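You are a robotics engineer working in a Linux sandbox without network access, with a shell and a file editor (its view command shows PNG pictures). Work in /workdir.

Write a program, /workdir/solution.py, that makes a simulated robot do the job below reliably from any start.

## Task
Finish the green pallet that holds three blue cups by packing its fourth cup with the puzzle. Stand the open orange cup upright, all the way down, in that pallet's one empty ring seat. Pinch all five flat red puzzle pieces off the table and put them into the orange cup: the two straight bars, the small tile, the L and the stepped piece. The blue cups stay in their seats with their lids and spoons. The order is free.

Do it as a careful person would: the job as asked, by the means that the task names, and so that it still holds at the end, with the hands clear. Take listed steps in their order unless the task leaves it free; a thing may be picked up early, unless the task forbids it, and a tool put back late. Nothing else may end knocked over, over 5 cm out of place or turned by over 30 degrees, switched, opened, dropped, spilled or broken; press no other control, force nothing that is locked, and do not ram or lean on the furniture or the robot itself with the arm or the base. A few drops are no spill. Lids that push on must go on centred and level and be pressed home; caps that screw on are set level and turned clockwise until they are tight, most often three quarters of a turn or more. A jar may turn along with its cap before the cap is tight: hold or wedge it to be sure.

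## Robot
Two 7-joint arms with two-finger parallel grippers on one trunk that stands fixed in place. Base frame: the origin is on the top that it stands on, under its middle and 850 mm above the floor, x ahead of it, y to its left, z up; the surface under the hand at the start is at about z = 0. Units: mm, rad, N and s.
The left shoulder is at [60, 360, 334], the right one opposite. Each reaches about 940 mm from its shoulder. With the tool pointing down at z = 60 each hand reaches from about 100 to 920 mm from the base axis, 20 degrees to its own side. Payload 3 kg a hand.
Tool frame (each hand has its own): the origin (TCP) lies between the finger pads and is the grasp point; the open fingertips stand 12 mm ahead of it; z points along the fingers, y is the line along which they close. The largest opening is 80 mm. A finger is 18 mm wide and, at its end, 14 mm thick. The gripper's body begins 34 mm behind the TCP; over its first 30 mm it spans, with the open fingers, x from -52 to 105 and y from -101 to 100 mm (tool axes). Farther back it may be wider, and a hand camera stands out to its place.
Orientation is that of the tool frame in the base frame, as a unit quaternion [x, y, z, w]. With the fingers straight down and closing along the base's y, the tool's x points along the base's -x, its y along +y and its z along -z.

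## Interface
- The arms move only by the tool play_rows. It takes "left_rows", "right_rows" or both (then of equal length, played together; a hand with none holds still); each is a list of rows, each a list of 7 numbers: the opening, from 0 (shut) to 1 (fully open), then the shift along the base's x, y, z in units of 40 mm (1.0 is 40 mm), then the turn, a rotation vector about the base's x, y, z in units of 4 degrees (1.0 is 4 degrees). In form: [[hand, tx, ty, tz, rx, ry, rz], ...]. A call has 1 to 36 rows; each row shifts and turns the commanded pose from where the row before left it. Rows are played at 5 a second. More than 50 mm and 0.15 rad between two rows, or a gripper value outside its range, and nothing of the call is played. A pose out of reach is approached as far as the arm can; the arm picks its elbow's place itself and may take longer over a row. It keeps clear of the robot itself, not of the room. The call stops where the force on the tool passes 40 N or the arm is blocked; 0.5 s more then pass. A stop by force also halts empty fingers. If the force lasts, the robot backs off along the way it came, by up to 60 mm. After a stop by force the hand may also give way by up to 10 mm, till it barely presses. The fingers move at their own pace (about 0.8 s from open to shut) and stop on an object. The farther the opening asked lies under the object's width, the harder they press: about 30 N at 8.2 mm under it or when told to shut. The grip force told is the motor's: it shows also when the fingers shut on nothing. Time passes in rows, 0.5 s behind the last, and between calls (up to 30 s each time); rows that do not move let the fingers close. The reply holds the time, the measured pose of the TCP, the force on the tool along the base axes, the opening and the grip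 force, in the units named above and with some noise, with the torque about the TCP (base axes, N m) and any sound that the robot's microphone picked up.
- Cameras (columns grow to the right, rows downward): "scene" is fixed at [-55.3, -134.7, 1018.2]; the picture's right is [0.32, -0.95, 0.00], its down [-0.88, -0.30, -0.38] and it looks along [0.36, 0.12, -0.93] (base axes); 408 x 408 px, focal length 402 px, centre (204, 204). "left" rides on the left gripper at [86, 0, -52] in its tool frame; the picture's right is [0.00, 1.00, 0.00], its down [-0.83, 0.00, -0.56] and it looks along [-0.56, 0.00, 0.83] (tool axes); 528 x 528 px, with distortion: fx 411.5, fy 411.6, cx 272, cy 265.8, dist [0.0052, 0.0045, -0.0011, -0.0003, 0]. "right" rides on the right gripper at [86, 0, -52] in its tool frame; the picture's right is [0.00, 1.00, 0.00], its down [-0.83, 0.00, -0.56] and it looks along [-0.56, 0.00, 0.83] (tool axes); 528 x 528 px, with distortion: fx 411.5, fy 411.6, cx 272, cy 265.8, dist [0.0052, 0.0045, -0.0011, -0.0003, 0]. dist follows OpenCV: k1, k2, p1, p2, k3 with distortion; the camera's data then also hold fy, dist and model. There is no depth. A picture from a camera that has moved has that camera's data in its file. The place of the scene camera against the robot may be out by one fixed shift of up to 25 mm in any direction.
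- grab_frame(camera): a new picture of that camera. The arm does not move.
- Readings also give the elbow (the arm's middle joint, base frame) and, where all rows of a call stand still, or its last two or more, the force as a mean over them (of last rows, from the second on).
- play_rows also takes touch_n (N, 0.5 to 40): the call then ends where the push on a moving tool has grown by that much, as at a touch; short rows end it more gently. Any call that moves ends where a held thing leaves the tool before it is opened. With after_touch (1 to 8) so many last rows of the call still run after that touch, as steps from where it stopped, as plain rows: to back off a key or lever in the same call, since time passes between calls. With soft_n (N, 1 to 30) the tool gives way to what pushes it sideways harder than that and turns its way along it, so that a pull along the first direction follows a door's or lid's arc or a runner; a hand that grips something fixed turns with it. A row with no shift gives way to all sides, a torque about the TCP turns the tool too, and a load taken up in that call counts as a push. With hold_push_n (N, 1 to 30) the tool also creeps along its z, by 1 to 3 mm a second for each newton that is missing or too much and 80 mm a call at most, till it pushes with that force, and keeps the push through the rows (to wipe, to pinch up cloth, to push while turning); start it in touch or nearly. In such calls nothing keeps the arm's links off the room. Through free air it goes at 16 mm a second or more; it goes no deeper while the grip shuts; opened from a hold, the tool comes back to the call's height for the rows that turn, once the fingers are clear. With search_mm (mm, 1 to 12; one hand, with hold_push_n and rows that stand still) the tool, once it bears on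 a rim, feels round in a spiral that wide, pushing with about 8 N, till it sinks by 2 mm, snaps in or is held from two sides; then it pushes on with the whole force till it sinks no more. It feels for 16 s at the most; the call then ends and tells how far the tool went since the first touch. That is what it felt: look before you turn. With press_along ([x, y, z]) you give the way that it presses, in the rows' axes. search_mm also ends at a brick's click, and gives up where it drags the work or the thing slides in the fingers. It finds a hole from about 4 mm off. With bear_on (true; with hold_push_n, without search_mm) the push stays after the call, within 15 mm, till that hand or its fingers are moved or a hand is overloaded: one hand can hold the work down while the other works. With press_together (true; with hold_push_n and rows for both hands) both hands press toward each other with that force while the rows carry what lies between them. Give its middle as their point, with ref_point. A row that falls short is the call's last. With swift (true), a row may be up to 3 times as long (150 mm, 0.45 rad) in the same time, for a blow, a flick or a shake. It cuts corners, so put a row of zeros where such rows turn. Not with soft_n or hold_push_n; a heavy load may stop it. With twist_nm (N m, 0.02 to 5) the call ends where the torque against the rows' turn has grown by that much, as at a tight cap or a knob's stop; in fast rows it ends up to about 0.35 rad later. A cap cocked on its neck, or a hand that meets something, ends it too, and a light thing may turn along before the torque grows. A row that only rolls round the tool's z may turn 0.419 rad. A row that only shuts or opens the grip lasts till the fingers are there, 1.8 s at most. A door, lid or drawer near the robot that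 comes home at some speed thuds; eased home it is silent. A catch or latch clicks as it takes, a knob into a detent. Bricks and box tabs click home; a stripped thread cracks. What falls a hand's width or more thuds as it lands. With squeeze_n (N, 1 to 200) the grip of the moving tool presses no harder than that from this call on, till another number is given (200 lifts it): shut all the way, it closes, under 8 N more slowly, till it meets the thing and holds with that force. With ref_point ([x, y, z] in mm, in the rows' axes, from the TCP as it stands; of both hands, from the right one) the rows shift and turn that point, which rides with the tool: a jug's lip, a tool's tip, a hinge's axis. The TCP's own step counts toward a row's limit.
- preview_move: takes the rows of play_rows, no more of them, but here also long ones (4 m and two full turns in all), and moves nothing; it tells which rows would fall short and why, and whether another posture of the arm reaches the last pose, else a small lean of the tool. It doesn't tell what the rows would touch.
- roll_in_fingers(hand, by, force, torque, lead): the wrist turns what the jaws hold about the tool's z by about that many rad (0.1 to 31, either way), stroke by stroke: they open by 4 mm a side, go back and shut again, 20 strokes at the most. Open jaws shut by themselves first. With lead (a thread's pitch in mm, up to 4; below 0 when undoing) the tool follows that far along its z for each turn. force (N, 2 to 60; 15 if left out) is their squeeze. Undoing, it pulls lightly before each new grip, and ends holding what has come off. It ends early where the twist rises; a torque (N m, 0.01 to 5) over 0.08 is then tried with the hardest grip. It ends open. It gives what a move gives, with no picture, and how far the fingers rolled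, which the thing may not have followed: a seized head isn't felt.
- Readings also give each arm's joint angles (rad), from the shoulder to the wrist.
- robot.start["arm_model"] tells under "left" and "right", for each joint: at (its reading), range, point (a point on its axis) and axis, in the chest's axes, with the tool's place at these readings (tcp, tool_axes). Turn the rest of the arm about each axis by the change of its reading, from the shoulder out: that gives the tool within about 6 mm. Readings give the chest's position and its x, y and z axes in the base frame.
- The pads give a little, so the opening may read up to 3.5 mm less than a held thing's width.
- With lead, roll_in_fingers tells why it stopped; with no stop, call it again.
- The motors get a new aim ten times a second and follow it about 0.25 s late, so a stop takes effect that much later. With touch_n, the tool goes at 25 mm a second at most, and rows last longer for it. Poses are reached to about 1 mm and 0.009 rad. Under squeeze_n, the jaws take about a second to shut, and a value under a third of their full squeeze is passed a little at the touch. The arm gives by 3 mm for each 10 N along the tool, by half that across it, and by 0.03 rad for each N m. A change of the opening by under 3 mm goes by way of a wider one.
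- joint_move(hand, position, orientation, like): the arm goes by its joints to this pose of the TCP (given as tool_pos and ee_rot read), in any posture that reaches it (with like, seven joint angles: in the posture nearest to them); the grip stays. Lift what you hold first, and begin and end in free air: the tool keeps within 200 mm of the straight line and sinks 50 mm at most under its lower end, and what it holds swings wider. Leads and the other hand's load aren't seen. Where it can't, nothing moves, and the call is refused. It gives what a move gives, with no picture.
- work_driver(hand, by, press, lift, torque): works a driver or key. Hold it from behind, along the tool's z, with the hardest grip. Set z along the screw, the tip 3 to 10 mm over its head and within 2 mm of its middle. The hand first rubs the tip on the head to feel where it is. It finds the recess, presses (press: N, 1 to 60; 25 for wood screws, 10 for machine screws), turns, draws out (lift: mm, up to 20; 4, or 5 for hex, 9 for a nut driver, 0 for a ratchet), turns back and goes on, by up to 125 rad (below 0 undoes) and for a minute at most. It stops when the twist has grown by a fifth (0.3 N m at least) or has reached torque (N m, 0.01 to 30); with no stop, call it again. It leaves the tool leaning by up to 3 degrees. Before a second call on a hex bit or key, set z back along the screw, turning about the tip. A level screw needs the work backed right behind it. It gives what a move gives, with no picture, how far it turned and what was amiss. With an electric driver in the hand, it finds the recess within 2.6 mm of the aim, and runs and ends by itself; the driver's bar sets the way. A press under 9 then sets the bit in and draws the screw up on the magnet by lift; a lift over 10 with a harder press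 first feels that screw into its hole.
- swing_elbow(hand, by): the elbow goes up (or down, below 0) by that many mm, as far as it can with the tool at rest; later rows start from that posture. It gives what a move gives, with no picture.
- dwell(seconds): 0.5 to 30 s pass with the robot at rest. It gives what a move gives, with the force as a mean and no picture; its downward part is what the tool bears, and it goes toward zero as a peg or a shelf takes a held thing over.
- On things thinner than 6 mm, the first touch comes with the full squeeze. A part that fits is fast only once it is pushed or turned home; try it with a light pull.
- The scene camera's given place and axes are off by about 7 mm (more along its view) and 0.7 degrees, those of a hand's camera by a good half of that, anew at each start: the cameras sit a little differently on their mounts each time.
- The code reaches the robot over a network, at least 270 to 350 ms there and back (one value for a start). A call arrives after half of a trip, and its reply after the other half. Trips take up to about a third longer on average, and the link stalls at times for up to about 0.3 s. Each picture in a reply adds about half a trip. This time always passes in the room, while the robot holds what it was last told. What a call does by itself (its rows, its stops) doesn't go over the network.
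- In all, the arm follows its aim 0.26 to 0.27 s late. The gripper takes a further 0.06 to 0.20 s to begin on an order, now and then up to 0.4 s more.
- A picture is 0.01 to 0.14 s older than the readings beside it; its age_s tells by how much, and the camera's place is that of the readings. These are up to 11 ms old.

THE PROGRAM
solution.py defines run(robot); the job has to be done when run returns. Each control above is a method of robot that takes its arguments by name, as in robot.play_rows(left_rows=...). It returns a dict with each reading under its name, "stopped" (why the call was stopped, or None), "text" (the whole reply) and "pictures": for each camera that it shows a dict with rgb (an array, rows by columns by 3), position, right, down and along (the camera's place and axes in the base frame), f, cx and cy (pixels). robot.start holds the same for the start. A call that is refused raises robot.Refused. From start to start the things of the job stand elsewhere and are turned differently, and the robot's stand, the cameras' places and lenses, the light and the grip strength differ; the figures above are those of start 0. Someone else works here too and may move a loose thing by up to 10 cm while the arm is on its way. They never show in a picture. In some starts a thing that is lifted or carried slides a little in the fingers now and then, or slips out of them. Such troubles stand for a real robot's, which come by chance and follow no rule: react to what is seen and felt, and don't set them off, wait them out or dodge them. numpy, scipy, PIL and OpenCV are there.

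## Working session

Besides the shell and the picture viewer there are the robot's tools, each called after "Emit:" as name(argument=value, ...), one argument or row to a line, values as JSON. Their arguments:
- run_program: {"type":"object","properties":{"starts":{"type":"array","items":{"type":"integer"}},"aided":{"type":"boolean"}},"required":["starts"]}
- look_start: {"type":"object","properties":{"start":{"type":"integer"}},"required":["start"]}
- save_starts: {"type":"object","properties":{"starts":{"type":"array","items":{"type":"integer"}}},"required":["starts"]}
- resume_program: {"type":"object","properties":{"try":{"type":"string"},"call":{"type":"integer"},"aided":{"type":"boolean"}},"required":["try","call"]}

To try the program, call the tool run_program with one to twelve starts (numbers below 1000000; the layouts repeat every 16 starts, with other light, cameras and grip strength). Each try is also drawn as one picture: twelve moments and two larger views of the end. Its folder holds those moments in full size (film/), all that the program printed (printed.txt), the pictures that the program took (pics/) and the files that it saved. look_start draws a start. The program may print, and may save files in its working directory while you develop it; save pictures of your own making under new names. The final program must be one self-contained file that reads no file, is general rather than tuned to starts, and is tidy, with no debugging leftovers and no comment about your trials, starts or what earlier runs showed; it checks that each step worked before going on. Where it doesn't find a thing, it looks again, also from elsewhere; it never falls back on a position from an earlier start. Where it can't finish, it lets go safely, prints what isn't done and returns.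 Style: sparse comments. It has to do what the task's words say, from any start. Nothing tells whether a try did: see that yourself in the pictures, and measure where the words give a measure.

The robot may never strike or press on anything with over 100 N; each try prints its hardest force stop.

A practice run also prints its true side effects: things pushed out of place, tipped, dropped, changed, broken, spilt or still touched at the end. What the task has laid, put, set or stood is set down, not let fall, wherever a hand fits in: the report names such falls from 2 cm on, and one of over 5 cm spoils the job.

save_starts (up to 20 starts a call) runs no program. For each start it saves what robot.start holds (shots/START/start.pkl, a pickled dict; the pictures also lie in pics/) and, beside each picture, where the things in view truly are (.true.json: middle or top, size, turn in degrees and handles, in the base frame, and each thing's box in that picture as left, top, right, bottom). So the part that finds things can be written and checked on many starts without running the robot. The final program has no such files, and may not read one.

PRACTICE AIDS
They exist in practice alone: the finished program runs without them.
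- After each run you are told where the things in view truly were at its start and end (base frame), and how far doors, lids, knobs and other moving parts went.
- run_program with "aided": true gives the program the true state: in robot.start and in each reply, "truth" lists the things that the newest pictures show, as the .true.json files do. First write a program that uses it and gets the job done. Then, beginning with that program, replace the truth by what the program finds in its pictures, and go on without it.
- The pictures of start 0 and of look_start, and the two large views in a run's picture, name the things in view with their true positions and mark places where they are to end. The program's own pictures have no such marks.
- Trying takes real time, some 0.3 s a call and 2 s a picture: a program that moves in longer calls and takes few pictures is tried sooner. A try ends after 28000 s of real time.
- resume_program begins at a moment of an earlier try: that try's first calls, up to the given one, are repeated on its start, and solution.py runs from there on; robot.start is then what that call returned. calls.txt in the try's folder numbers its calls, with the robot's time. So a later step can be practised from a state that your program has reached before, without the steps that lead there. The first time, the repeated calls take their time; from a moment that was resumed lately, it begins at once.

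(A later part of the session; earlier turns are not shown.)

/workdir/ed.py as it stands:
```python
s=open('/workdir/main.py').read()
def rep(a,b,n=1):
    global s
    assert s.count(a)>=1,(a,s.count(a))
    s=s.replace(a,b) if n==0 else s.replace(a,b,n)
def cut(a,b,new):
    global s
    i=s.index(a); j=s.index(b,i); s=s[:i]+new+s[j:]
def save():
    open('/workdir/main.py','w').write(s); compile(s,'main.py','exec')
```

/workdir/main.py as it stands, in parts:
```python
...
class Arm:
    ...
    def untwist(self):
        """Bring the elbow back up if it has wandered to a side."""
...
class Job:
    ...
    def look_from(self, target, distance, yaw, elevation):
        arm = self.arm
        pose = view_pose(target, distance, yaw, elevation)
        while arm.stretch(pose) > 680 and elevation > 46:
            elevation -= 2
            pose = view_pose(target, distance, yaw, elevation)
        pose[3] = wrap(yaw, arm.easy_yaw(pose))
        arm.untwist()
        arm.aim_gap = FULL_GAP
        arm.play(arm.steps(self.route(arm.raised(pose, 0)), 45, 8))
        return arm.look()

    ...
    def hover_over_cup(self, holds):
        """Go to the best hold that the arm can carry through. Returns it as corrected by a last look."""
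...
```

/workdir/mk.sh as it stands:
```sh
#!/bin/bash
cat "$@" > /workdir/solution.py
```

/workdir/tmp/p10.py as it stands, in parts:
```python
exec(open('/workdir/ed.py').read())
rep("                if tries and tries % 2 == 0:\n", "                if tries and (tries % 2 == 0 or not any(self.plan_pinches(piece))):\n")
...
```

Emit:
run_program(
  starts=[328,325,330,346,335,324,337,339],
  aided=true,
)

```text
start 328: the program ran to its end; ended at 442 s after 180 calls; force stops 0; side effects: none; picture: runs/026_start328/film.png
truly, at the start (base frame, mm): cup middle [340.0, -17.0, 48.0], turned -20.0 degrees; loaded pallet front right seat top [398.0, 140.0, 27.0], turned -90.0 degrees; L-shaped puzzle piece middle [527.0, -392.0, 3.0], turned -143.0 degrees; stepped puzzle piece middle [398.0, -217.0, 3.0], turned 116.0 degrees; puzzle tile middle [393.0, -402.0, 3.0], turned -135.0 degrees; puzzle bar middle [444.0, -333.0, 3.0], turned 169.0 degrees; puzzle bar middle [530.0, -289.0, 3.0], turned -86.0 degrees; coffee spoon middle [541.0, 102.0, 92.0], turned -66.0 degrees; lid stopper middle [500.0, 129.0, 131.0], turned to 0.0 degrees (shut 0.0, open 80.0); cup lid middle [515.0, 143.0, 119.0], turned -54.0 degrees; cup middle [517.0, 134.0, 75.0], turned -54.0 degrees; suction tool middle [524.0, -608.0, 60.0], turned -152.0 degrees; lid stopper middle [523.0, 235.0, 131.0], turned to 0.0 degrees (shut 0.0, open 80.0); cup lid middle [510.0, 248.0, 119.0], turned 74.0 degrees; cup middle [514.0, 255.0, 75.0], turned 74.0 degrees; coffee spoon middle [525.0, 293.0, 92.0], turned 62.0 degrees
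truly, at the end (base frame, mm): cup middle [403.0, 134.0, 75.0], turned -47.0 degrees; loaded pallet front right seat top [398.0, 140.0, 27.0], turned -90.0 degrees; L-shaped puzzle piece middle [527.0, -392.0, 3.0], turned -143.0 degrees; puzzle tile middle [393.0, -402.0, 3.0], turned -135.0 degrees; puzzle bar middle [444.0, -333.0, 3.0], turned 169.0 degrees; puzzle bar middle [530.0, -289.0, 3.0], turned -86.0 degrees; lid stopper middle [500.0, 129.0, 131.0], turned to 0.0 degrees (shut 0.0, open 80.0); cup lid middle [515.0, 143.0, 119.0], turned -54.0 degrees; cup lid middle [396.0, 244.0, 119.0], turned 141.0 degrees; lid stopper middle [404.0, 263.0, 131.0], turned to 0.0 degrees (shut 0.0, open 80.0); coffee spoon middle [541.0, 102.0, 92.0], turned -63.0 degrees; lid stopper middle [523.0, 235.0, 131.0], turned to 0.0 degrees (shut 0.0, open 80.0); cup middle [517.0, 134.0, 75.0], turned -54.0 degrees; cup lid middle [510.0, 248.0, 119.0], turned 74.0 degrees; coffee spoon middle [360.0, 277.0, 92.0], turned 132.0 degrees; cup middle [391.0, 252.0, 75.0], turned 141.0 degrees
truly, parts that move: lid stopper turns from 0 (shut) to 80 (open) degrees: 0 at the start, 0 to 0 on the way, 0 at the end; lid stopper turns from 0 (shut) to 80 (open) degrees: 0 at the start, 0 to 0 on the way, 0 at the end; lid stopper turns from 0 (shut) to 80 (open) degrees: 0 at the start, 0 to 0 on the way, 0 at the end; lid stopper turns from 0 (shut) to 80 (open) degrees: 0 at the start, 0 to 0 on the way, 0 at the end
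Setback: the cup is not where it was
Setback: dropped on purpose
Setback: dropped on purpose

start 325: the program ran to its end; ended at 598 s after 223 calls; force stops 0; side effects: none; picture: runs/026_start325/film.png
truly, at the start (base frame, mm): cup middle [310.0, -30.0, 48.0], turned -52.0 degrees; loaded pallet front right seat top [330.0, 190.0, 27.0], turned -90.0 degrees; L-shaped puzzle piece middle [195.0, -303.0, 3.0], turned 13.0 degrees; stepped puzzle piece middle [254.0, -134.0, 3.0], turned -53.0 degrees; puzzle tile middle [110.0, -195.0, 3.0], turned 175.0 degrees; puzzle bar middle [624.0, -163.0, 3.0], turned -114.0 degrees; puzzle bar middle [361.0, -306.0, 3.0], turned -106.0 degrees; lid stopper middle [455.0, 285.0, 131.0], turned to 0.0 degrees (shut 0.0, open 80.0); cup lid middle [442.0, 298.0, 119.0], turned 74.0 degrees; coffee spoon middle [457.0, 343.0, 92.0], turned 62.0 degrees; lid stopper middle [432.0, 179.0, 131.0], turned to 0.0 degrees (shut 0.0, open 80.0); cup lid middle [447.0, 193.0, 119.0], turned -54.0 degrees; lid stopper middle [336.0, 313.0, 131.0], turned to 0.0 degrees (shut 0.0, open 80.0); cup lid middle [328.0, 294.0, 119.0], turned 141.0 degrees; coffee spoon middle [473.0, 152.0, 92.0], turned -66.0 degrees; cup middle [446.0, 305.0, 75.0], turned 74.0 degrees
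truly, at the end (base frame, mm): cup middle [337.0, 197.0, 75.0], turned 43.0 degrees; loaded pallet front right seat top [330.0, 190.0, 27.0], turned -90.0 degrees; L-shaped puzzle piece middle [195.0, -303.0, 3.0], turned 13.0 degrees; puzzle bar middle [624.0, -163.0, 3.0], turned -114.0 degrees; puzzle bar middle [361.0, -306.0, 3.0], turned -106.0 degrees; lid stopper middle [432.0, 179.0, 131.0], turned to 0.0 degrees (shut 0.0, open 80.0); cup lid middle [447.0, 193.0, 119.0], turned -54.0 degrees; cup lid middle [328.0, 294.0, 119.0], turned 141.0 degrees; coffee spoon middle [473.0, 152.0, 92.0], turned -63.0 degrees; lid stopper middle [336.0, 313.0, 131.0], turned to 0.0 degrees (shut 0.0, open 80.0); lid stopper middle [455.0, 285.0, 131.0], turned to 0.0 degrees (shut 0.0, open 80.0); cup middle [449.0, 184.0, 75.0], turned -54.0 degrees; cup lid middle [442.0, 298.0, 119.0], turned 74.0 degrees; coffee spoon middle [292.0, 327.0, 92.0], turned 132.0 degrees; cup middle [323.0, 302.0, 75.0], turned 141.0 degrees; cup pallet middle [387.0, 244.0, 25.0], turned -90.0 degrees
truly, parts that move: lid stopper turns from 0 (shut) to 80 (open) degrees: 0 at the start, 0 to 0 on the way, 0 at the end; lid stopper turns from 0 (shut) to 80 (open) degrees: 0 at the start, 0 to 0 on the way, 0 at the end; lid stopper turns from 0 (shut) to 80 (open) degrees: 0 at the start, 0 to 0 on the way, 0 at the end; lid stopper turns from 0 (shut) to 80 (open) degrees: 0 at the start, 0 to 0 on the way, 0 at the end
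Setback: dropped on purpose
Setback: dropped on purpose
Setback: a move ended early (None)

start 330: the program ran to its end; ended at 358 s after 137 calls; force stops 0; side effects: none; picture: runs/026_start330/film.png
truly, at the start (base frame, mm): cup middle [278.0, -89.0, 48.0], turned -159.0 degrees; loaded pallet front right seat top [453.0, 127.0, 27.0], turned -90.0 degrees; L-shaped puzzle piece middle [569.0, -245.0, 3.0], turned 57.0 degrees; stepped puzzle piece middle [516.0, -327.0, 3.0], turned 12.0 degrees; puzzle tile middle [285.0, -359.0, 3.0], turned -11.0 degrees; puzzle bar middle [513.0, -166.0, 3.0], turned 61.0 degrees; puzzle bar middle [508.0, -402.0, 3.0], turned -86.0 degrees; lid stopper middle [555.0, 117.0, 131.0], turned to 0.0 degrees (shut 0.0, open 80.0); coffee spoon middle [596.0, 89.0, 92.0], turned -66.0 degrees; cup lid middle [570.0, 130.0, 119.0], turned -54.0 degrees; suction tool middle [525.0, -558.0, 60.0], turned -152.0 degrees; cup middle [572.0, 121.0, 75.0], turned -54.0 degrees; cup lid middle [450.0, 231.0, 119.0], turned 141.0 degrees; lid stopper middle [459.0, 250.0, 131.0], turned to 0.0 degrees (shut 0.0, open 80.0); cup lid middle [565.0, 235.0, 119.0], turned 74.0 degrees; coffee spoon middle [415.0, 264.0, 92.0], turned 129.0 degrees
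truly, at the end (base frame, mm): cup middle [459.0, 135.0, 75.0], turned 46.0 degrees; loaded pallet front right seat top [453.0, 128.0, 27.0], turned -90.0 degrees; L-shaped puzzle piece middle [569.0, -245.0, 3.0], turned 57.0 degrees; stepped puzzle piece middle [516.0, -327.0, 3.0], turned 12.0 degrees; puzzle bar middle [513.0, -166.0, 3.0], turned 61.0 degrees; lid stopper middle [555.0, 117.0, 131.0], turned to 0.0 degrees (shut 0.0, open 80.0); cup lid middle [570.0, 130.0, 119.0], turned -54.0 degrees; cup lid middle [450.0, 231.0, 119.0], turned 141.0 degrees; lid stopper middle [459.0, 250.0, 131.0], turned to 0.0 degrees (shut 0.0, open 80.0); coffee spoon middle [596.0, 89.0, 92.0], turned -61.0 degrees; lid stopper middle [578.0, 222.0, 131.0], turned to 0.0 degrees (shut 0.0, open 80.0); cup middle [572.0, 121.0, 75.0], turned -54.0 degrees; cup lid middle [565.0, 235.0, 119.0], turned 74.0 degrees; coffee spoon middle [415.0, 264.0, 92.0], turned 134.0 degrees; cup middle [446.0, 239.0, 75.0], turned 141.0 degrees; cup pallet middle [510.0, 181.0, 25.0], turned -90.0 degrees
truly, parts that move: lid stopper turns from 0 (shut) to 80 (open) degrees: 0 at the start, 0 to 0 on the way, 0 at the end; lid stopper turns from 0 (shut) to 80 (open) degrees: 0 at the start, 0 to 0 on the way, 0 at the end; lid stopper turns from 0 (shut) to 80 (open) degrees: 0 at the start, 0 to 0 on the way, 0 at the end; lid stopper turns from 0 (shut) to 80 (open) degrees: 0 at the start, 0 to 0 on the way, 0 at the end
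Setback: dropped on purpose
Setback: dropped on purpose

start 346: the program ran to its end; ended at 392 s after 148 calls; force stops 0; side effects: none; picture: runs/026_start346/film.png
truly, at the start (base frame, mm): cup middle [278.0, -89.0, 48.0], turned -159.0 degrees; loaded pallet front right seat top [453.0, 127.0, 27.0], turned -90.0 degrees; L-shaped puzzle piece middle [569.0, -245.0, 3.0], turned 57.0 degrees; stepped puzzle piece middle [516.0, -327.0, 3.0], turned 12.0 degrees; puzzle tile middle [285.0, -359.0, 3.0], turned -11.0 degrees; puzzle bar middle [513.0, -166.0, 3.0], turned 61.0 degrees; puzzle bar middle [508.0, -402.0, 3.0], turned -86.0 degrees; lid stopper middle [555.0, 117.0, 131.0], turned to 0.0 degrees (shut 0.0, open 80.0); coffee spoon middle [596.0, 89.0, 92.0], turned -66.0 degrees; cup lid middle [570.0, 130.0, 119.0], turned -54.0 degrees; cup middle [572.0, 121.0, 75.0], turned -54.0 degrees; lid stopper middle [578.0, 222.0, 131.0], turned to 0.0 degrees (shut 0.0, open 80.0); cup lid middle [450.0, 231.0, 119.0], turned 141.0 degrees; lid stopper middle [459.0, 250.0, 131.0], turned to 0.0 degrees (shut 0.0, open 80.0); cup lid middle [565.0, 235.0, 119.0], turned 74.0 degrees; suction tool middle [525.0, -558.0, 60.0], turned -152.0 degrees
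truly, at the end (base frame, mm): cup middle [459.0, 133.0, 75.0], turned 44.0 degrees; loaded pallet front right seat top [453.0, 127.0, 27.0], turned -90.0 degrees; L-shaped puzzle piece middle [569.0, -245.0, 3.0], turned 57.0 degrees; stepped puzzle piece middle [516.0, -327.0, 3.0], turned 12.0 degrees; puzzle tile middle [285.0, -359.0, 3.0], turned -11.0 degrees; puzzle bar middle [513.0, -166.0, 3.0], turned 61.0 degrees; puzzle bar middle [508.0, -402.0, 3.0], turned -86.0 degrees; lid stopper middle [555.0, 117.0, 131.0], turned to 0.0 degrees (shut 0.0, open 80.0); cup lid middle [570.0, 130.0, 119.0], turned -54.0 degrees; cup lid middle [450.0, 231.0, 119.0], turned 141.0 degrees; coffee spoon middle [596.0, 89.0, 92.0], turned -64.0 degrees; lid stopper middle [459.0, 250.0, 131.0], turned to 0.0 degrees (shut 0.0, open 80.0); lid stopper middle [578.0, 222.0, 131.0], turned to 0.0 degrees (shut 0.0, open 80.0); cup middle [572.0, 121.0, 75.0], turned -54.0 degrees; cup lid middle [565.0, 235.0, 119.0], turned 74.0 degrees; coffee spoon middle [415.0, 264.0, 92.0], turned 131.0 degrees
truly, parts that move: lid stopper turns from 0 (shut) to 80 (open) degrees: 0 at the start, 0 to 0 on the way, 0 at the end; lid stopper turns from 0 (shut) to 80 (open) degrees: 0 at the start, 0 to 0 on the way, 0 at the end; lid stopper turns from 0 (shut) to 80 (open) degrees: 0 at the start, 0 to 0 on the way, 0 at the end; lid stopper turns from 0 (shut) to 80 (open) degrees: 0 at the start, 0 to 0 on the way, 0 at the end
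Setback: dropped on purpose
Setback: dropped on purpose

start 335: the program ran to its end; ended at 389 s after 144 calls; force stops 0; side effects: none; picture: runs/026_start335/film.png
truly, at the start (base frame, mm): cup middle [280.0, -95.0, 48.0], turned -159.0 degrees; loaded pallet front right seat top [453.0, 71.0, 27.0], turned -90.0 degrees; L-shaped puzzle piece middle [409.0, -346.0, 3.0], turned 63.0 degrees; stepped puzzle piece middle [430.0, -719.0, 41.0], turned 166.0 degrees; puzzle tile middle [594.0, -556.0, 3.0], turned 57.0 degrees; puzzle bar middle [576.0, -265.0, 3.0], turned -92.0 degrees; puzzle bar middle [470.0, -307.0, 3.0], turned 24.0 degrees; lid stopper middle [555.0, 61.0, 131.0], turned to 0.0 degrees (shut 0.0, open 80.0); coffee spoon middle [596.0, 33.0, 92.0], turned -66.0 degrees; cup lid middle [570.0, 74.0, 119.0], turned -54.0 degrees; cup middle [572.0, 65.0, 75.0], turned -54.0 degrees; lid stopper middle [578.0, 166.0, 131.0], turned to 0.0 degrees (shut 0.0, open 80.0); cup lid middle [565.0, 179.0, 119.0], turned 74.0 degrees; cup lid middle [450.0, 175.0, 119.0], turned 141.0 degrees; cup pallet middle [510.0, 125.0, 25.0], turned -90.0 degrees; suction tool middle [525.0, -608.0, 60.0], turned -152.0 degrees
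truly, at the end (base frame, mm): cup middle [460.0, 67.0, 75.0], turned -43.0 degrees; loaded pallet front right seat top [453.0, 71.0, 27.0], turned -90.0 degrees; L-shaped puzzle piece middle [409.0, -346.0, 3.0], turned 63.0 degrees; stepped puzzle piece middle [430.0, -719.0, 41.0], turned 166.0 degrees; puzzle tile middle [594.0, -556.0, 3.0], turned 57.0 degrees; puzzle bar middle [576.0, -265.0, 3.0], turned -92.0 degrees; puzzle bar middle [470.0, -307.0, 3.0], turned 24.0 degrees; lid stopper middle [555.0, 61.0, 131.0], turned to 0.0 degrees (shut 0.0, open 80.0); cup lid middle [570.0, 74.0, 119.0], turned -54.0 degrees; cup lid middle [450.0, 175.0, 119.0], turned 141.0 degrees; lid stopper middle [459.0, 194.0, 131.0], turned to 0.0 degrees (shut 0.0, open 80.0); coffee spoon middle [596.0, 33.0, 92.0], turned -63.0 degrees; lid stopper middle [578.0, 166.0, 131.0], turned to 0.0 degrees (shut 0.0, open 80.0); cup middle [572.0, 65.0, 75.0], turned -54.0 degrees; cup lid middle [565.0, 179.0, 119.0], turned 74.0 degrees; coffee spoon middle [415.0, 208.0, 92.0], turned 132.0 degrees
truly, parts that move: lid stopper turns from 0 (shut) to 80 (open) degrees: 0 at the start, 0 to 0 on the way, 0 at the end; lid stopper turns from 0 (shut) to 80 (open) degrees: 0 at the start, 0 to 0 on the way, 0 at the end; lid stopper turns from 0 (shut) to 80 (open) degrees: 0 at the start, 0 to 0 on the way, 0 at the end; lid stopper turns from 0 (shut) to 80 (open) degrees: 0 at the start, 0 to 0 on the way, 0 at the end
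Setback: dropped on purpose
Setback: dropped on purpose

start 324: the program ran to its end; ended at 420 s after 160 calls; force stops 0; side effects: none; picture: runs/026_start324/film.png
truly, at the start (base frame, mm): cup middle [440.0, -63.0, 48.0], turned -7.0 degrees; loaded pallet front right seat top [453.0, 86.0, 27.0], turned -90.0 degrees; L-shaped puzzle piece middle [261.0, -169.0, 3.0], turned -32.0 degrees; stepped puzzle piece middle [626.0, -584.0, 3.0], turned -177.0 degrees; puzzle tile middle [244.0, -458.0, 3.0], turned 41.0 degrees; puzzle bar middle [465.0, -547.0, 3.0], turned -165.0 degrees; puzzle bar middle [535.0, -541.0, 3.0], turned 70.0 degrees; coffee spoon middle [596.0, 48.0, 92.0], turned -66.0 degrees; lid stopper middle [555.0, 76.0, 131.0], turned to 0.0 degrees (shut 0.0, open 80.0); cup lid middle [570.0, 89.0, 119.0], turned -54.0 degrees; cup middle [572.0, 80.0, 75.0], turned -54.0 degrees; lid stopper middle [578.0, 181.0, 131.0], turned to 0.0 degrees (shut 0.0, open 80.0); cup lid middle [565.0, 194.0, 119.0], turned 74.0 degrees; cup middle [569.0, 202.0, 75.0], turned 74.0 degrees; coffee spoon middle [580.0, 240.0, 92.0], turned 62.0 degrees; cup lid middle [450.0, 190.0, 119.0], turned 141.0 degrees
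truly, at the end (base frame, mm): cup middle [459.0, 82.0, 75.0], turned -42.0 degrees; loaded pallet front right seat top [453.0, 87.0, 27.0], turned -90.0 degrees; L-shaped puzzle piece middle [261.0, -169.0, 3.0], turned -32.0 degrees; stepped puzzle piece middle [626.0, -584.0, 3.0], turned -177.0 degrees; puzzle bar middle [465.0, -547.0, 3.0], turned -165.0 degrees; puzzle bar middle [535.0, -541.0, 3.0], turned 70.0 degrees; lid stopper middle [555.0, 76.0, 131.0], turned to 0.0 degrees (shut 0.0, open 80.0); cup lid middle [570.0, 89.0, 119.0], turned -54.0 degrees; cup lid middle [450.0, 190.0, 119.0], turned 141.0 degrees; lid stopper middle [459.0, 209.0, 131.0], turned to 0.0 degrees (shut 0.0, open 80.0); coffee spoon middle [596.0, 48.0, 92.0], turned -63.0 degrees; lid stopper middle [578.0, 181.0, 131.0], turned to 0.0 degrees (shut 0.0, open 80.0); cup middle [572.0, 80.0, 75.0], turned -54.0 degrees; cup lid middle [565.0, 194.0, 119.0], turned 74.0 degrees; coffee spoon middle [415.0, 223.0, 92.0], turned 132.0 degrees; cup middle [446.0, 198.0, 75.0], turned 141.0 degrees
truly, parts that move: lid stopper turns from 0 (shut) to 80 (open) degrees: 0 at the start, 0 to 0 on the way, 0 at the end; lid stopper turns from 0 (shut) to 80 (open) degrees: 0 at the start, 0 to 0 on the way, 0 at the end; lid stopper turns from 0 (shut) to 80 (open) degrees: 0 at the start, 0 to 0 on the way, 0 at the end; lid stopper turns from 0 (shut) to 80 (open) degrees: 0 at the start, 0 to 0 on the way, 0 at the end
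Setback: dropped on purpose
Setback: dropped on purpose
Setback: a move ended early (stopped in row 14 (right hand): the held thing left the tool; the commanded pose is now the measured one)

start 337: the program ran to its end; ended at 548 s after 213 calls; force stops 0; side effects: none; picture: runs/026_start337/film.png
truly, at the start (base frame, mm): cup middle [349.0, -34.0, 48.0], turned -4.0 degrees; loaded pallet front right seat top [453.0, 221.0, 27.0], turned -90.0 degrees; L-shaped puzzle piece middle [198.0, -124.0, 3.0], turned -86.0 degrees; stepped puzzle piece middle [248.0, -298.0, 3.0], turned -54.0 degrees; puzzle tile middle [540.0, -478.0, 3.0], turned 108.0 degrees; puzzle bar middle [573.0, -398.0, 3.0], turned -155.0 degrees; puzzle bar middle [445.0, -175.0, 3.0], turned 85.0 degrees; coffee spoon middle [596.0, 183.0, 92.0], turned -66.0 degrees; lid stopper middle [555.0, 211.0, 131.0], turned to 0.0 degrees (shut 0.0, open 80.0); cup lid middle [570.0, 224.0, 119.0], turned -54.0 degrees; suction tool middle [525.0, -608.0, 60.0], turned -152.0 degrees; cup middle [572.0, 215.0, 75.0], turned -54.0 degrees; lid stopper middle [578.0, 316.0, 131.0], turned to 0.0 degrees (shut 0.0, open 80.0); cup pallet middle [250.0, -605.0, 25.0], turned -90.0 degrees; cup lid middle [565.0, 329.0, 119.0], turned 74.0 degrees
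truly, at the end (base frame, mm): cup middle [458.0, 230.0, 75.0], turned 48.0 degrees; loaded pallet front right seat top [453.0, 222.0, 27.0], turned -90.0 degrees; puzzle tile middle [540.0, -478.0, 3.0], turned 108.0 degrees; puzzle bar middle [573.0, -398.0, 3.0], turned -155.0 degrees; puzzle bar middle [445.0, -175.0, 3.0], turned 85.0 degrees; lid stopper middle [555.0, 211.0, 131.0], turned to 0.0 degrees (shut 0.0, open 80.0); cup lid middle [570.0, 224.0, 119.0], turned -54.0 degrees; cup lid middle [450.0, 325.0, 119.0], turned 141.0 degrees; lid stopper middle [459.0, 344.0, 131.0], turned to 0.0 degrees (shut 0.0, open 80.0); coffee spoon middle [596.0, 183.0, 92.0], turned -64.0 degrees; lid stopper middle [578.0, 316.0, 131.0], turned to 0.0 degrees (shut 0.0, open 80.0); cup middle [572.0, 215.0, 75.0], turned -54.0 degrees; cup lid middle [565.0, 329.0, 119.0], turned 74.0 degrees; coffee spoon middle [415.0, 358.0, 92.0], turned 131.0 degrees; cup middle [446.0, 333.0, 75.0], turned 141.0 degrees; cup pallet middle [510.0, 275.0, 25.0], turned -90.0 degrees
truly, parts that move: lid stopper turns from 0 (shut) to 80 (open) degrees: 0 at the start, 0 to 0 on the way, 0 at the end; lid stopper turns from 0 (shut) to 80 (open) degrees: 0 at the start, 0 to 0 on the way, 0 at the end; lid stopper turns from 0 (shut) to 80 (open) degrees: 0 at the start, 0 to 0 on the way, 0 at the end; lid stopper turns from 0 (shut) to 80 (open) degrees: 0 at the start, 0 to 0 on the way, 0 at the end
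Setback: dropped on purpose
Setback: dropped on purpose
Setback: the cup has rolled away
Setback: the cup has rolled away

start 339: the program ran to its end; ended at 440 s after 174 calls; force stops 0; side effects: none; picture: runs/026_start339/film.png
truly, at the start (base frame, mm): cup middle [361.0, -57.0, 48.0], turned 176.0 degrees; loaded pallet front right seat top [421.0, 190.0, 27.0], turned -90.0 degrees; L-shaped puzzle piece middle [429.0, -175.0, 3.0], turned 5.0 degrees; stepped puzzle piece middle [567.0, -439.0, 3.0], turned -136.0 degrees; puzzle tile middle [389.0, -439.0, 3.0], turned -7.0 degrees; puzzle bar middle [464.0, -402.0, 3.0], turned 133.0 degrees; puzzle bar middle [367.0, -207.0, 3.0], turned -5.0 degrees; coffee spoon middle [564.0, 152.0, 92.0], turned -66.0 degrees; lid stopper middle [523.0, 180.0, 131.0], turned to 0.0 degrees (shut 0.0, open 80.0); cup lid middle [538.0, 193.0, 119.0], turned -54.0 degrees; suction tool middle [525.0, -558.0, 60.0], turned -152.0 degrees; cup middle [540.0, 184.0, 75.0], turned -54.0 degrees; cup pallet middle [250.0, -555.0, 25.0], turned -90.0 degrees; lid stopper middle [546.0, 285.0, 131.0], turned to 0.0 degrees (shut 0.0, open 80.0); cup lid middle [533.0, 298.0, 119.0], turned 74.0 degrees; cup lid middle [418.0, 294.0, 119.0], turned 141.0 degrees
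truly, at the end (base frame, mm): cup middle [428.0, 197.0, 75.0], turned 45.0 degrees; loaded pallet front right seat top [421.0, 190.0, 27.0], turned -90.0 degrees; L-shaped puzzle piece middle [429.0, -175.0, 3.0], turned 5.0 degrees; stepped puzzle piece middle [567.0, -439.0, 3.0], turned -136.0 degrees; puzzle tile middle [389.0, -439.0, 3.0], turned -7.0 degrees; puzzle bar middle [464.0, -402.0, 3.0], turned 133.0 degrees; puzzle bar middle [367.0, -207.0, 3.0], turned -5.0 degrees; lid stopper middle [523.0, 180.0, 131.0], turned to 0.0 degrees (shut 0.0, open 80.0); cup lid middle [538.0, 193.0, 119.0], turned -54.0 degrees; cup lid middle [418.0, 294.0, 119.0], turned 141.0 degrees; lid stopper middle [427.0, 313.0, 131.0], turned to 0.0 degrees (shut 0.0, open 80.0); coffee spoon middle [564.0, 152.0, 92.0], turned -63.0 degrees; lid stopper middle [546.0, 285.0, 131.0], turned to 0.0 degrees (shut 0.0, open 80.0); cup middle [540.0, 184.0, 75.0], turned -54.0 degrees; cup lid middle [533.0, 298.0, 119.0], turned 74.0 degrees; coffee spoon middle [383.0, 327.0, 92.0], turned 132.0 degrees
truly, parts that move: lid stopper turns from 0 (shut) to 80 (open) degrees: 0 at the start, 0 to 0 on the way, 0 at the end; lid stopper turns from 0 (shut) to 80 (open) degrees: 0 at the start, 0 to 0 on the way, 0 at the end; lid stopper turns from 0 (shut) to 80 (open) degrees: 0 at the start, 0 to 0 on the way, 0 at the end; lid stopper turns from 0 (shut) to 80 (open) degrees: 0 at the start, 0 to 0 on the way, 0 at the end
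Setback: the cup is not where it was
Setback: dropped on purpose
Setback: dropped on purpose
```

```bash
cd /workdir; grep -n '!!' runs/026_start325/log.txt | cut -c1-200; n=$(grep 'ended early' runs/026_start325/log.txt | head -1 | sed -E 's/^\[ *([0-9]+).*/\1/'); echo $n; awk -v a=$((n-14)) -v b=$((n+12)) '{n=$0; sub(/^\[ */,"",n); n=n+0; if(n>=a&&n<=b)print}' runs/026_start325/log.txt | grep -v -e locate -e '>>' | cut -c1-260
```

```text
86:[ 42   105s  147r] !! move_cup dropped on purpose
87:[ 42   105s  147r] !! seat_cup dropped on purpose
186:[ 88   213s  315r] !! move_cup dropped on purpose
187:[ 88   213s  315r] !! seat_cup dropped on purpose
333:[156   417s  695r] !! move_cup a move ended early (None)
334:[156   417s  695r] !! seat_cup a move ended early (None)
156
[142   361s  632r] play r 6  [410.3 -25.4 263. ] [179.6  -7.9   0.1] F [0.1, 0.3, -0.6] gap 77.6 q [ 2.26 -0.53 -1.45  2.27 -0.48  1.09 -2.02] 
[143   361s  633r] grab right
[143   361s  634r]    fit_rim () -> (0.03, [246.5 -34.1  95. ]) cpu 0.1
[143   361s  634r]    fit_rim () -> (0.03, [242.96  -2.6   95.  ]) cpu 0.1
[143   361s  634r]    fit_rim () -> (0.11, [369.55 126.33  95.  ]) cpu 0.1
[143   361s  634r]    fit_rim () -> (0.01, [318.29 106.57  95.  ]) cpu 0.1
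[143   361s  634r]    find_standing_cup () -> None cpu 0.4
[143   361s  634r]    fit_rim () -> (0.05, [314.66 177.87 122.  ]) cpu 0.1
[143   361s  634r]    fit_rim () -> (0.07, [397.28 157.75 122.  ]) cpu 0.1
[143   361s  634r]    fit_rim () -> (0.02, [351.55 176.83 122.  ]) cpu 0.1
[143   361s  634r]    fit_rim () -> (0.08, [353.68 108.8  122.  ]) cpu 0.1
[143   361s  634r]    find_standing_cup () -> None cpu 0.4
[143   361s  634r]    orange_spots () -> ([229.86  -0.03  58.  ]) cpu 0.0
[143   361s  636r]    find_fallen_cup () -> Cup([197.1   3.4  27.7] axis [0.98 0.12 0.16] loop [ 0.2  -0.77 -0.61] tilt 80.9) cpu 2.0
[143   361s  636r]    free_spot () -> [247.79  -6.82   0.  ] cpu 0.0
[144   361s  643r] preview every row is in reach
[145   377s  650r] play r 33  [340.3  52.3 162.2] [37.3 38.7 27.2] F [-0.4, 0.0, 0.2] gap 32.1 q [ 2.74 -1.23 -1.78  1.99 -0.5   1.36  0.8 ] 
[146   381s  654r] play r 19 {'touch_n': 4.0} [340.6  52.4  93.1] [37.5 38.7 27.3] F [-0.4, -0.2, 1.2] gap 32.1 q [ 2.8  -1.28 -1.9   1.97 -0.57  1.28  0.76] 
[147   381s  655r] grab right
[147   381s  655r]    fit_held_cup () -> Cup([197.8   3.4  28.8] axis [0.98 0.13 0.15] loop [ 0.19 -0.77 -0.61] tilt 81.2) cpu 0.0
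[147   381s  655r]    hover_over_cup () -> Hold(13 [277.  49.  57.  37.  39.  27.] -> [221. -34.  89. 141. -35. -10.] gap 32 w 4) cpu 0.2
[148   387s  659r] play r 21 {'touch_n': 2.0} [279.   49.4  57.5] [37.  38.7 27.2] F [-0.3, -1.0, 0.2] gap 32.1 q [ 2.79 -1.31 -1.96  2.13 -0.65  1.12  0.83] 
[149   390s  661r] play r 3 {'squeeze_n': 25.0} [279.1  49.4  57.5] [36.9 38.6 27.2] F [0.6, -0.1, -0.1] gap 4.2 q [ 2.79 -1.31 -1.96  2.13 -0.65  1.12  0.83] 
[149   390s  661r]    grip_cup () -> None cpu 0.0
[150   392s  664r] play r 6  [277.8  49.2 126.3] [37.5 38.9 27.5] F [0.4, -0.7, -1.1] gap 4.2 q [ 2.73 -1.24 -1.83  2.16 -0.56  1.2   0.86] 
[151   399s  674r] play r 35  [225.6 -25.9 148.9] [131.  -28.1  -6.4] F [-0.2, -0.1, -0.1] gap 4.1 q [ 2.17 -1.35 -1.71  2.82 -1.5   0.82 -0.49] 
[152   401s  676r] play r 3  [225.6 -25.8 149. ] [131.  -28.   -6.5] F [-1.5, -0.4, -0.2] gap 4.1 q [ 2.17 -1.34 -1.71  2.82 -1.5   0.82 -0.48] 
[153   407s  685r] play r 29  [276.8  49.5 100.6] [37.7 38.6 27.8] F [-1.0, -0.4, 0.3] gap 4.1 q [ 2.74 -1.29 -1.87  2.16 -0.61  1.18  0.86] 
[154   414s  692r] play r 29 {'touch_n': 2.5} [276.6  49.8  57.4] [37.7 38.5 27.8] F [-0.3, 0.8, 0.9] gap 4.1 q [ 2.79 -1.33 -1.95  2.13 -0.66  1.13  0.83] STOP stopped in row 26 (right hand): the force on the tool changed by as much as was asked; the commande
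[155   415s  694r] play r 3 {'squeeze_n': 25.0} [276.6  49.8  57.4] [37.7 38.5 27.8] F [-1.4, 1.1, 0.4] gap 18.0 q [ 2.79 -1.33 -1.95  2.13 -0.66  1.13  0.83] 
[155   415s  694r]    put_back () -> None cpu 0.0
[156   417s  695r] play r 6  [338.5  52.2  93.7] [37.7 38.5 27.8] F [0.9, 0.3, 0.9] gap 18.0 q [ 2.79 -1.3  -1.9   1.98 -0.58  1.28  0.76] 
[156   417s  695r] !! move_cup a move ended early (None)
[156   417s  695r] !! seat_cup a move ended early (None)
[157   419s  696r] play r 6  [337.1  51.6 330.2] [37.6 38.4 27.6] F [0.2, -0.8, 0.2] gap 18.0 q [ 2.67 -1.11 -1.5   1.91 -0.32  1.58  0.92] 
[158   420s  697r] play r 1  [337.2  51.6 330.2] [37.6 38.4 27.7] F [-0.3, -0.1, 0.9] gap 18.0 q [ 2.67 -1.11 -1.5   1.91 -0.32  1.58  0.92] 
[159   425s  700r] joint_move [0.361, 0.195, 0.417, 1.885, 0.49, 1.66, 0.202] [337.5, 52.0, 330.3] None
[160   429s  702r] play r 10  [274.  -56.7 448.8] [54.7 34.4  0.1] F [-0.1, 0.1, 0.1] gap 79.5 q [ 0.43 -0.21  0.47  1.94  0.05  1.99 -0.08] 
[161   429s  704r] grab right
[162   433s  706r] play r 12  [213.3 111.  425.6] [72.1 10.1 -0.2] F [0.2, -0.5, -0.4] gap 79.5 q [ 0.57 -0.12  0.65  1.91  0.06  1.51 -0.06] 
[163   433s  707r] grab right
[164   436s  709r] play r 7  [356.7  -7.5 439.6] [50.2 16.   0.2] F [-0.4, 0.1, 0.9] gap 79.5 q [ 0.39 -0.14  0.45  1.9   0.05  1.66 -0.05] 
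[165   436s  710r] grab right
[166   438s  712r] play r 5  [421.6  72.9 396. ] [49.6  0.3  0.1] F [0.4, 0.6, -0.5] gap 79.5 q [ 0.4   0.02  0.47  1.89 -0.01  1.25  0.01] 
[167   438s  713r] grab right
[168   441s  715r] play r 9  [ 515.9 -176.8  430.9] [21.9 11.9  0.1] F [0.9, 0.0, 0.5] gap 79.5 q [ 0.16 -0.09  0.21  1.88  0.02  1.55 -0.01] 
```

```bash
cd /workdir; cat > tmp/p11.py <<'EOF'
exec(open('/workdir/ed.py').read())
rep("""        arm = self.arm
        hold = self.hover_over_cup(holds)
""", """        arm = self.arm
        arm.untwist()
        hold = self.hover_over_cup(holds)
""")
save()
EOF
python3 tmp/p11.py; ./mk.sh main.py; cp main.py tmp/main_v027.py; python3 -m pyflakes solution.py 2>&1 | head; awk 'length>120' solution.py | wc -l; grep -n -i -E "truth|open\(|LOG|start [0-9]|trial" solution.py
```

```text
python3.13: No module named pyflakes
0
392:        mask = cv2.morphologyEx(mask, cv2.MORPH_OPEN, np.ones((thinnest, thinnest), np.uint8))
585:    slope = np.gradient(np.log(pale + 0.1))
612:        orange = cv2.morphologyEx(orange, operation, np.ones((5, 5)))
648:        return np.r_[np.sign(errors) * scale * np.sqrt(np.log1p((errors / scale) ** 2)), x / give]
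```

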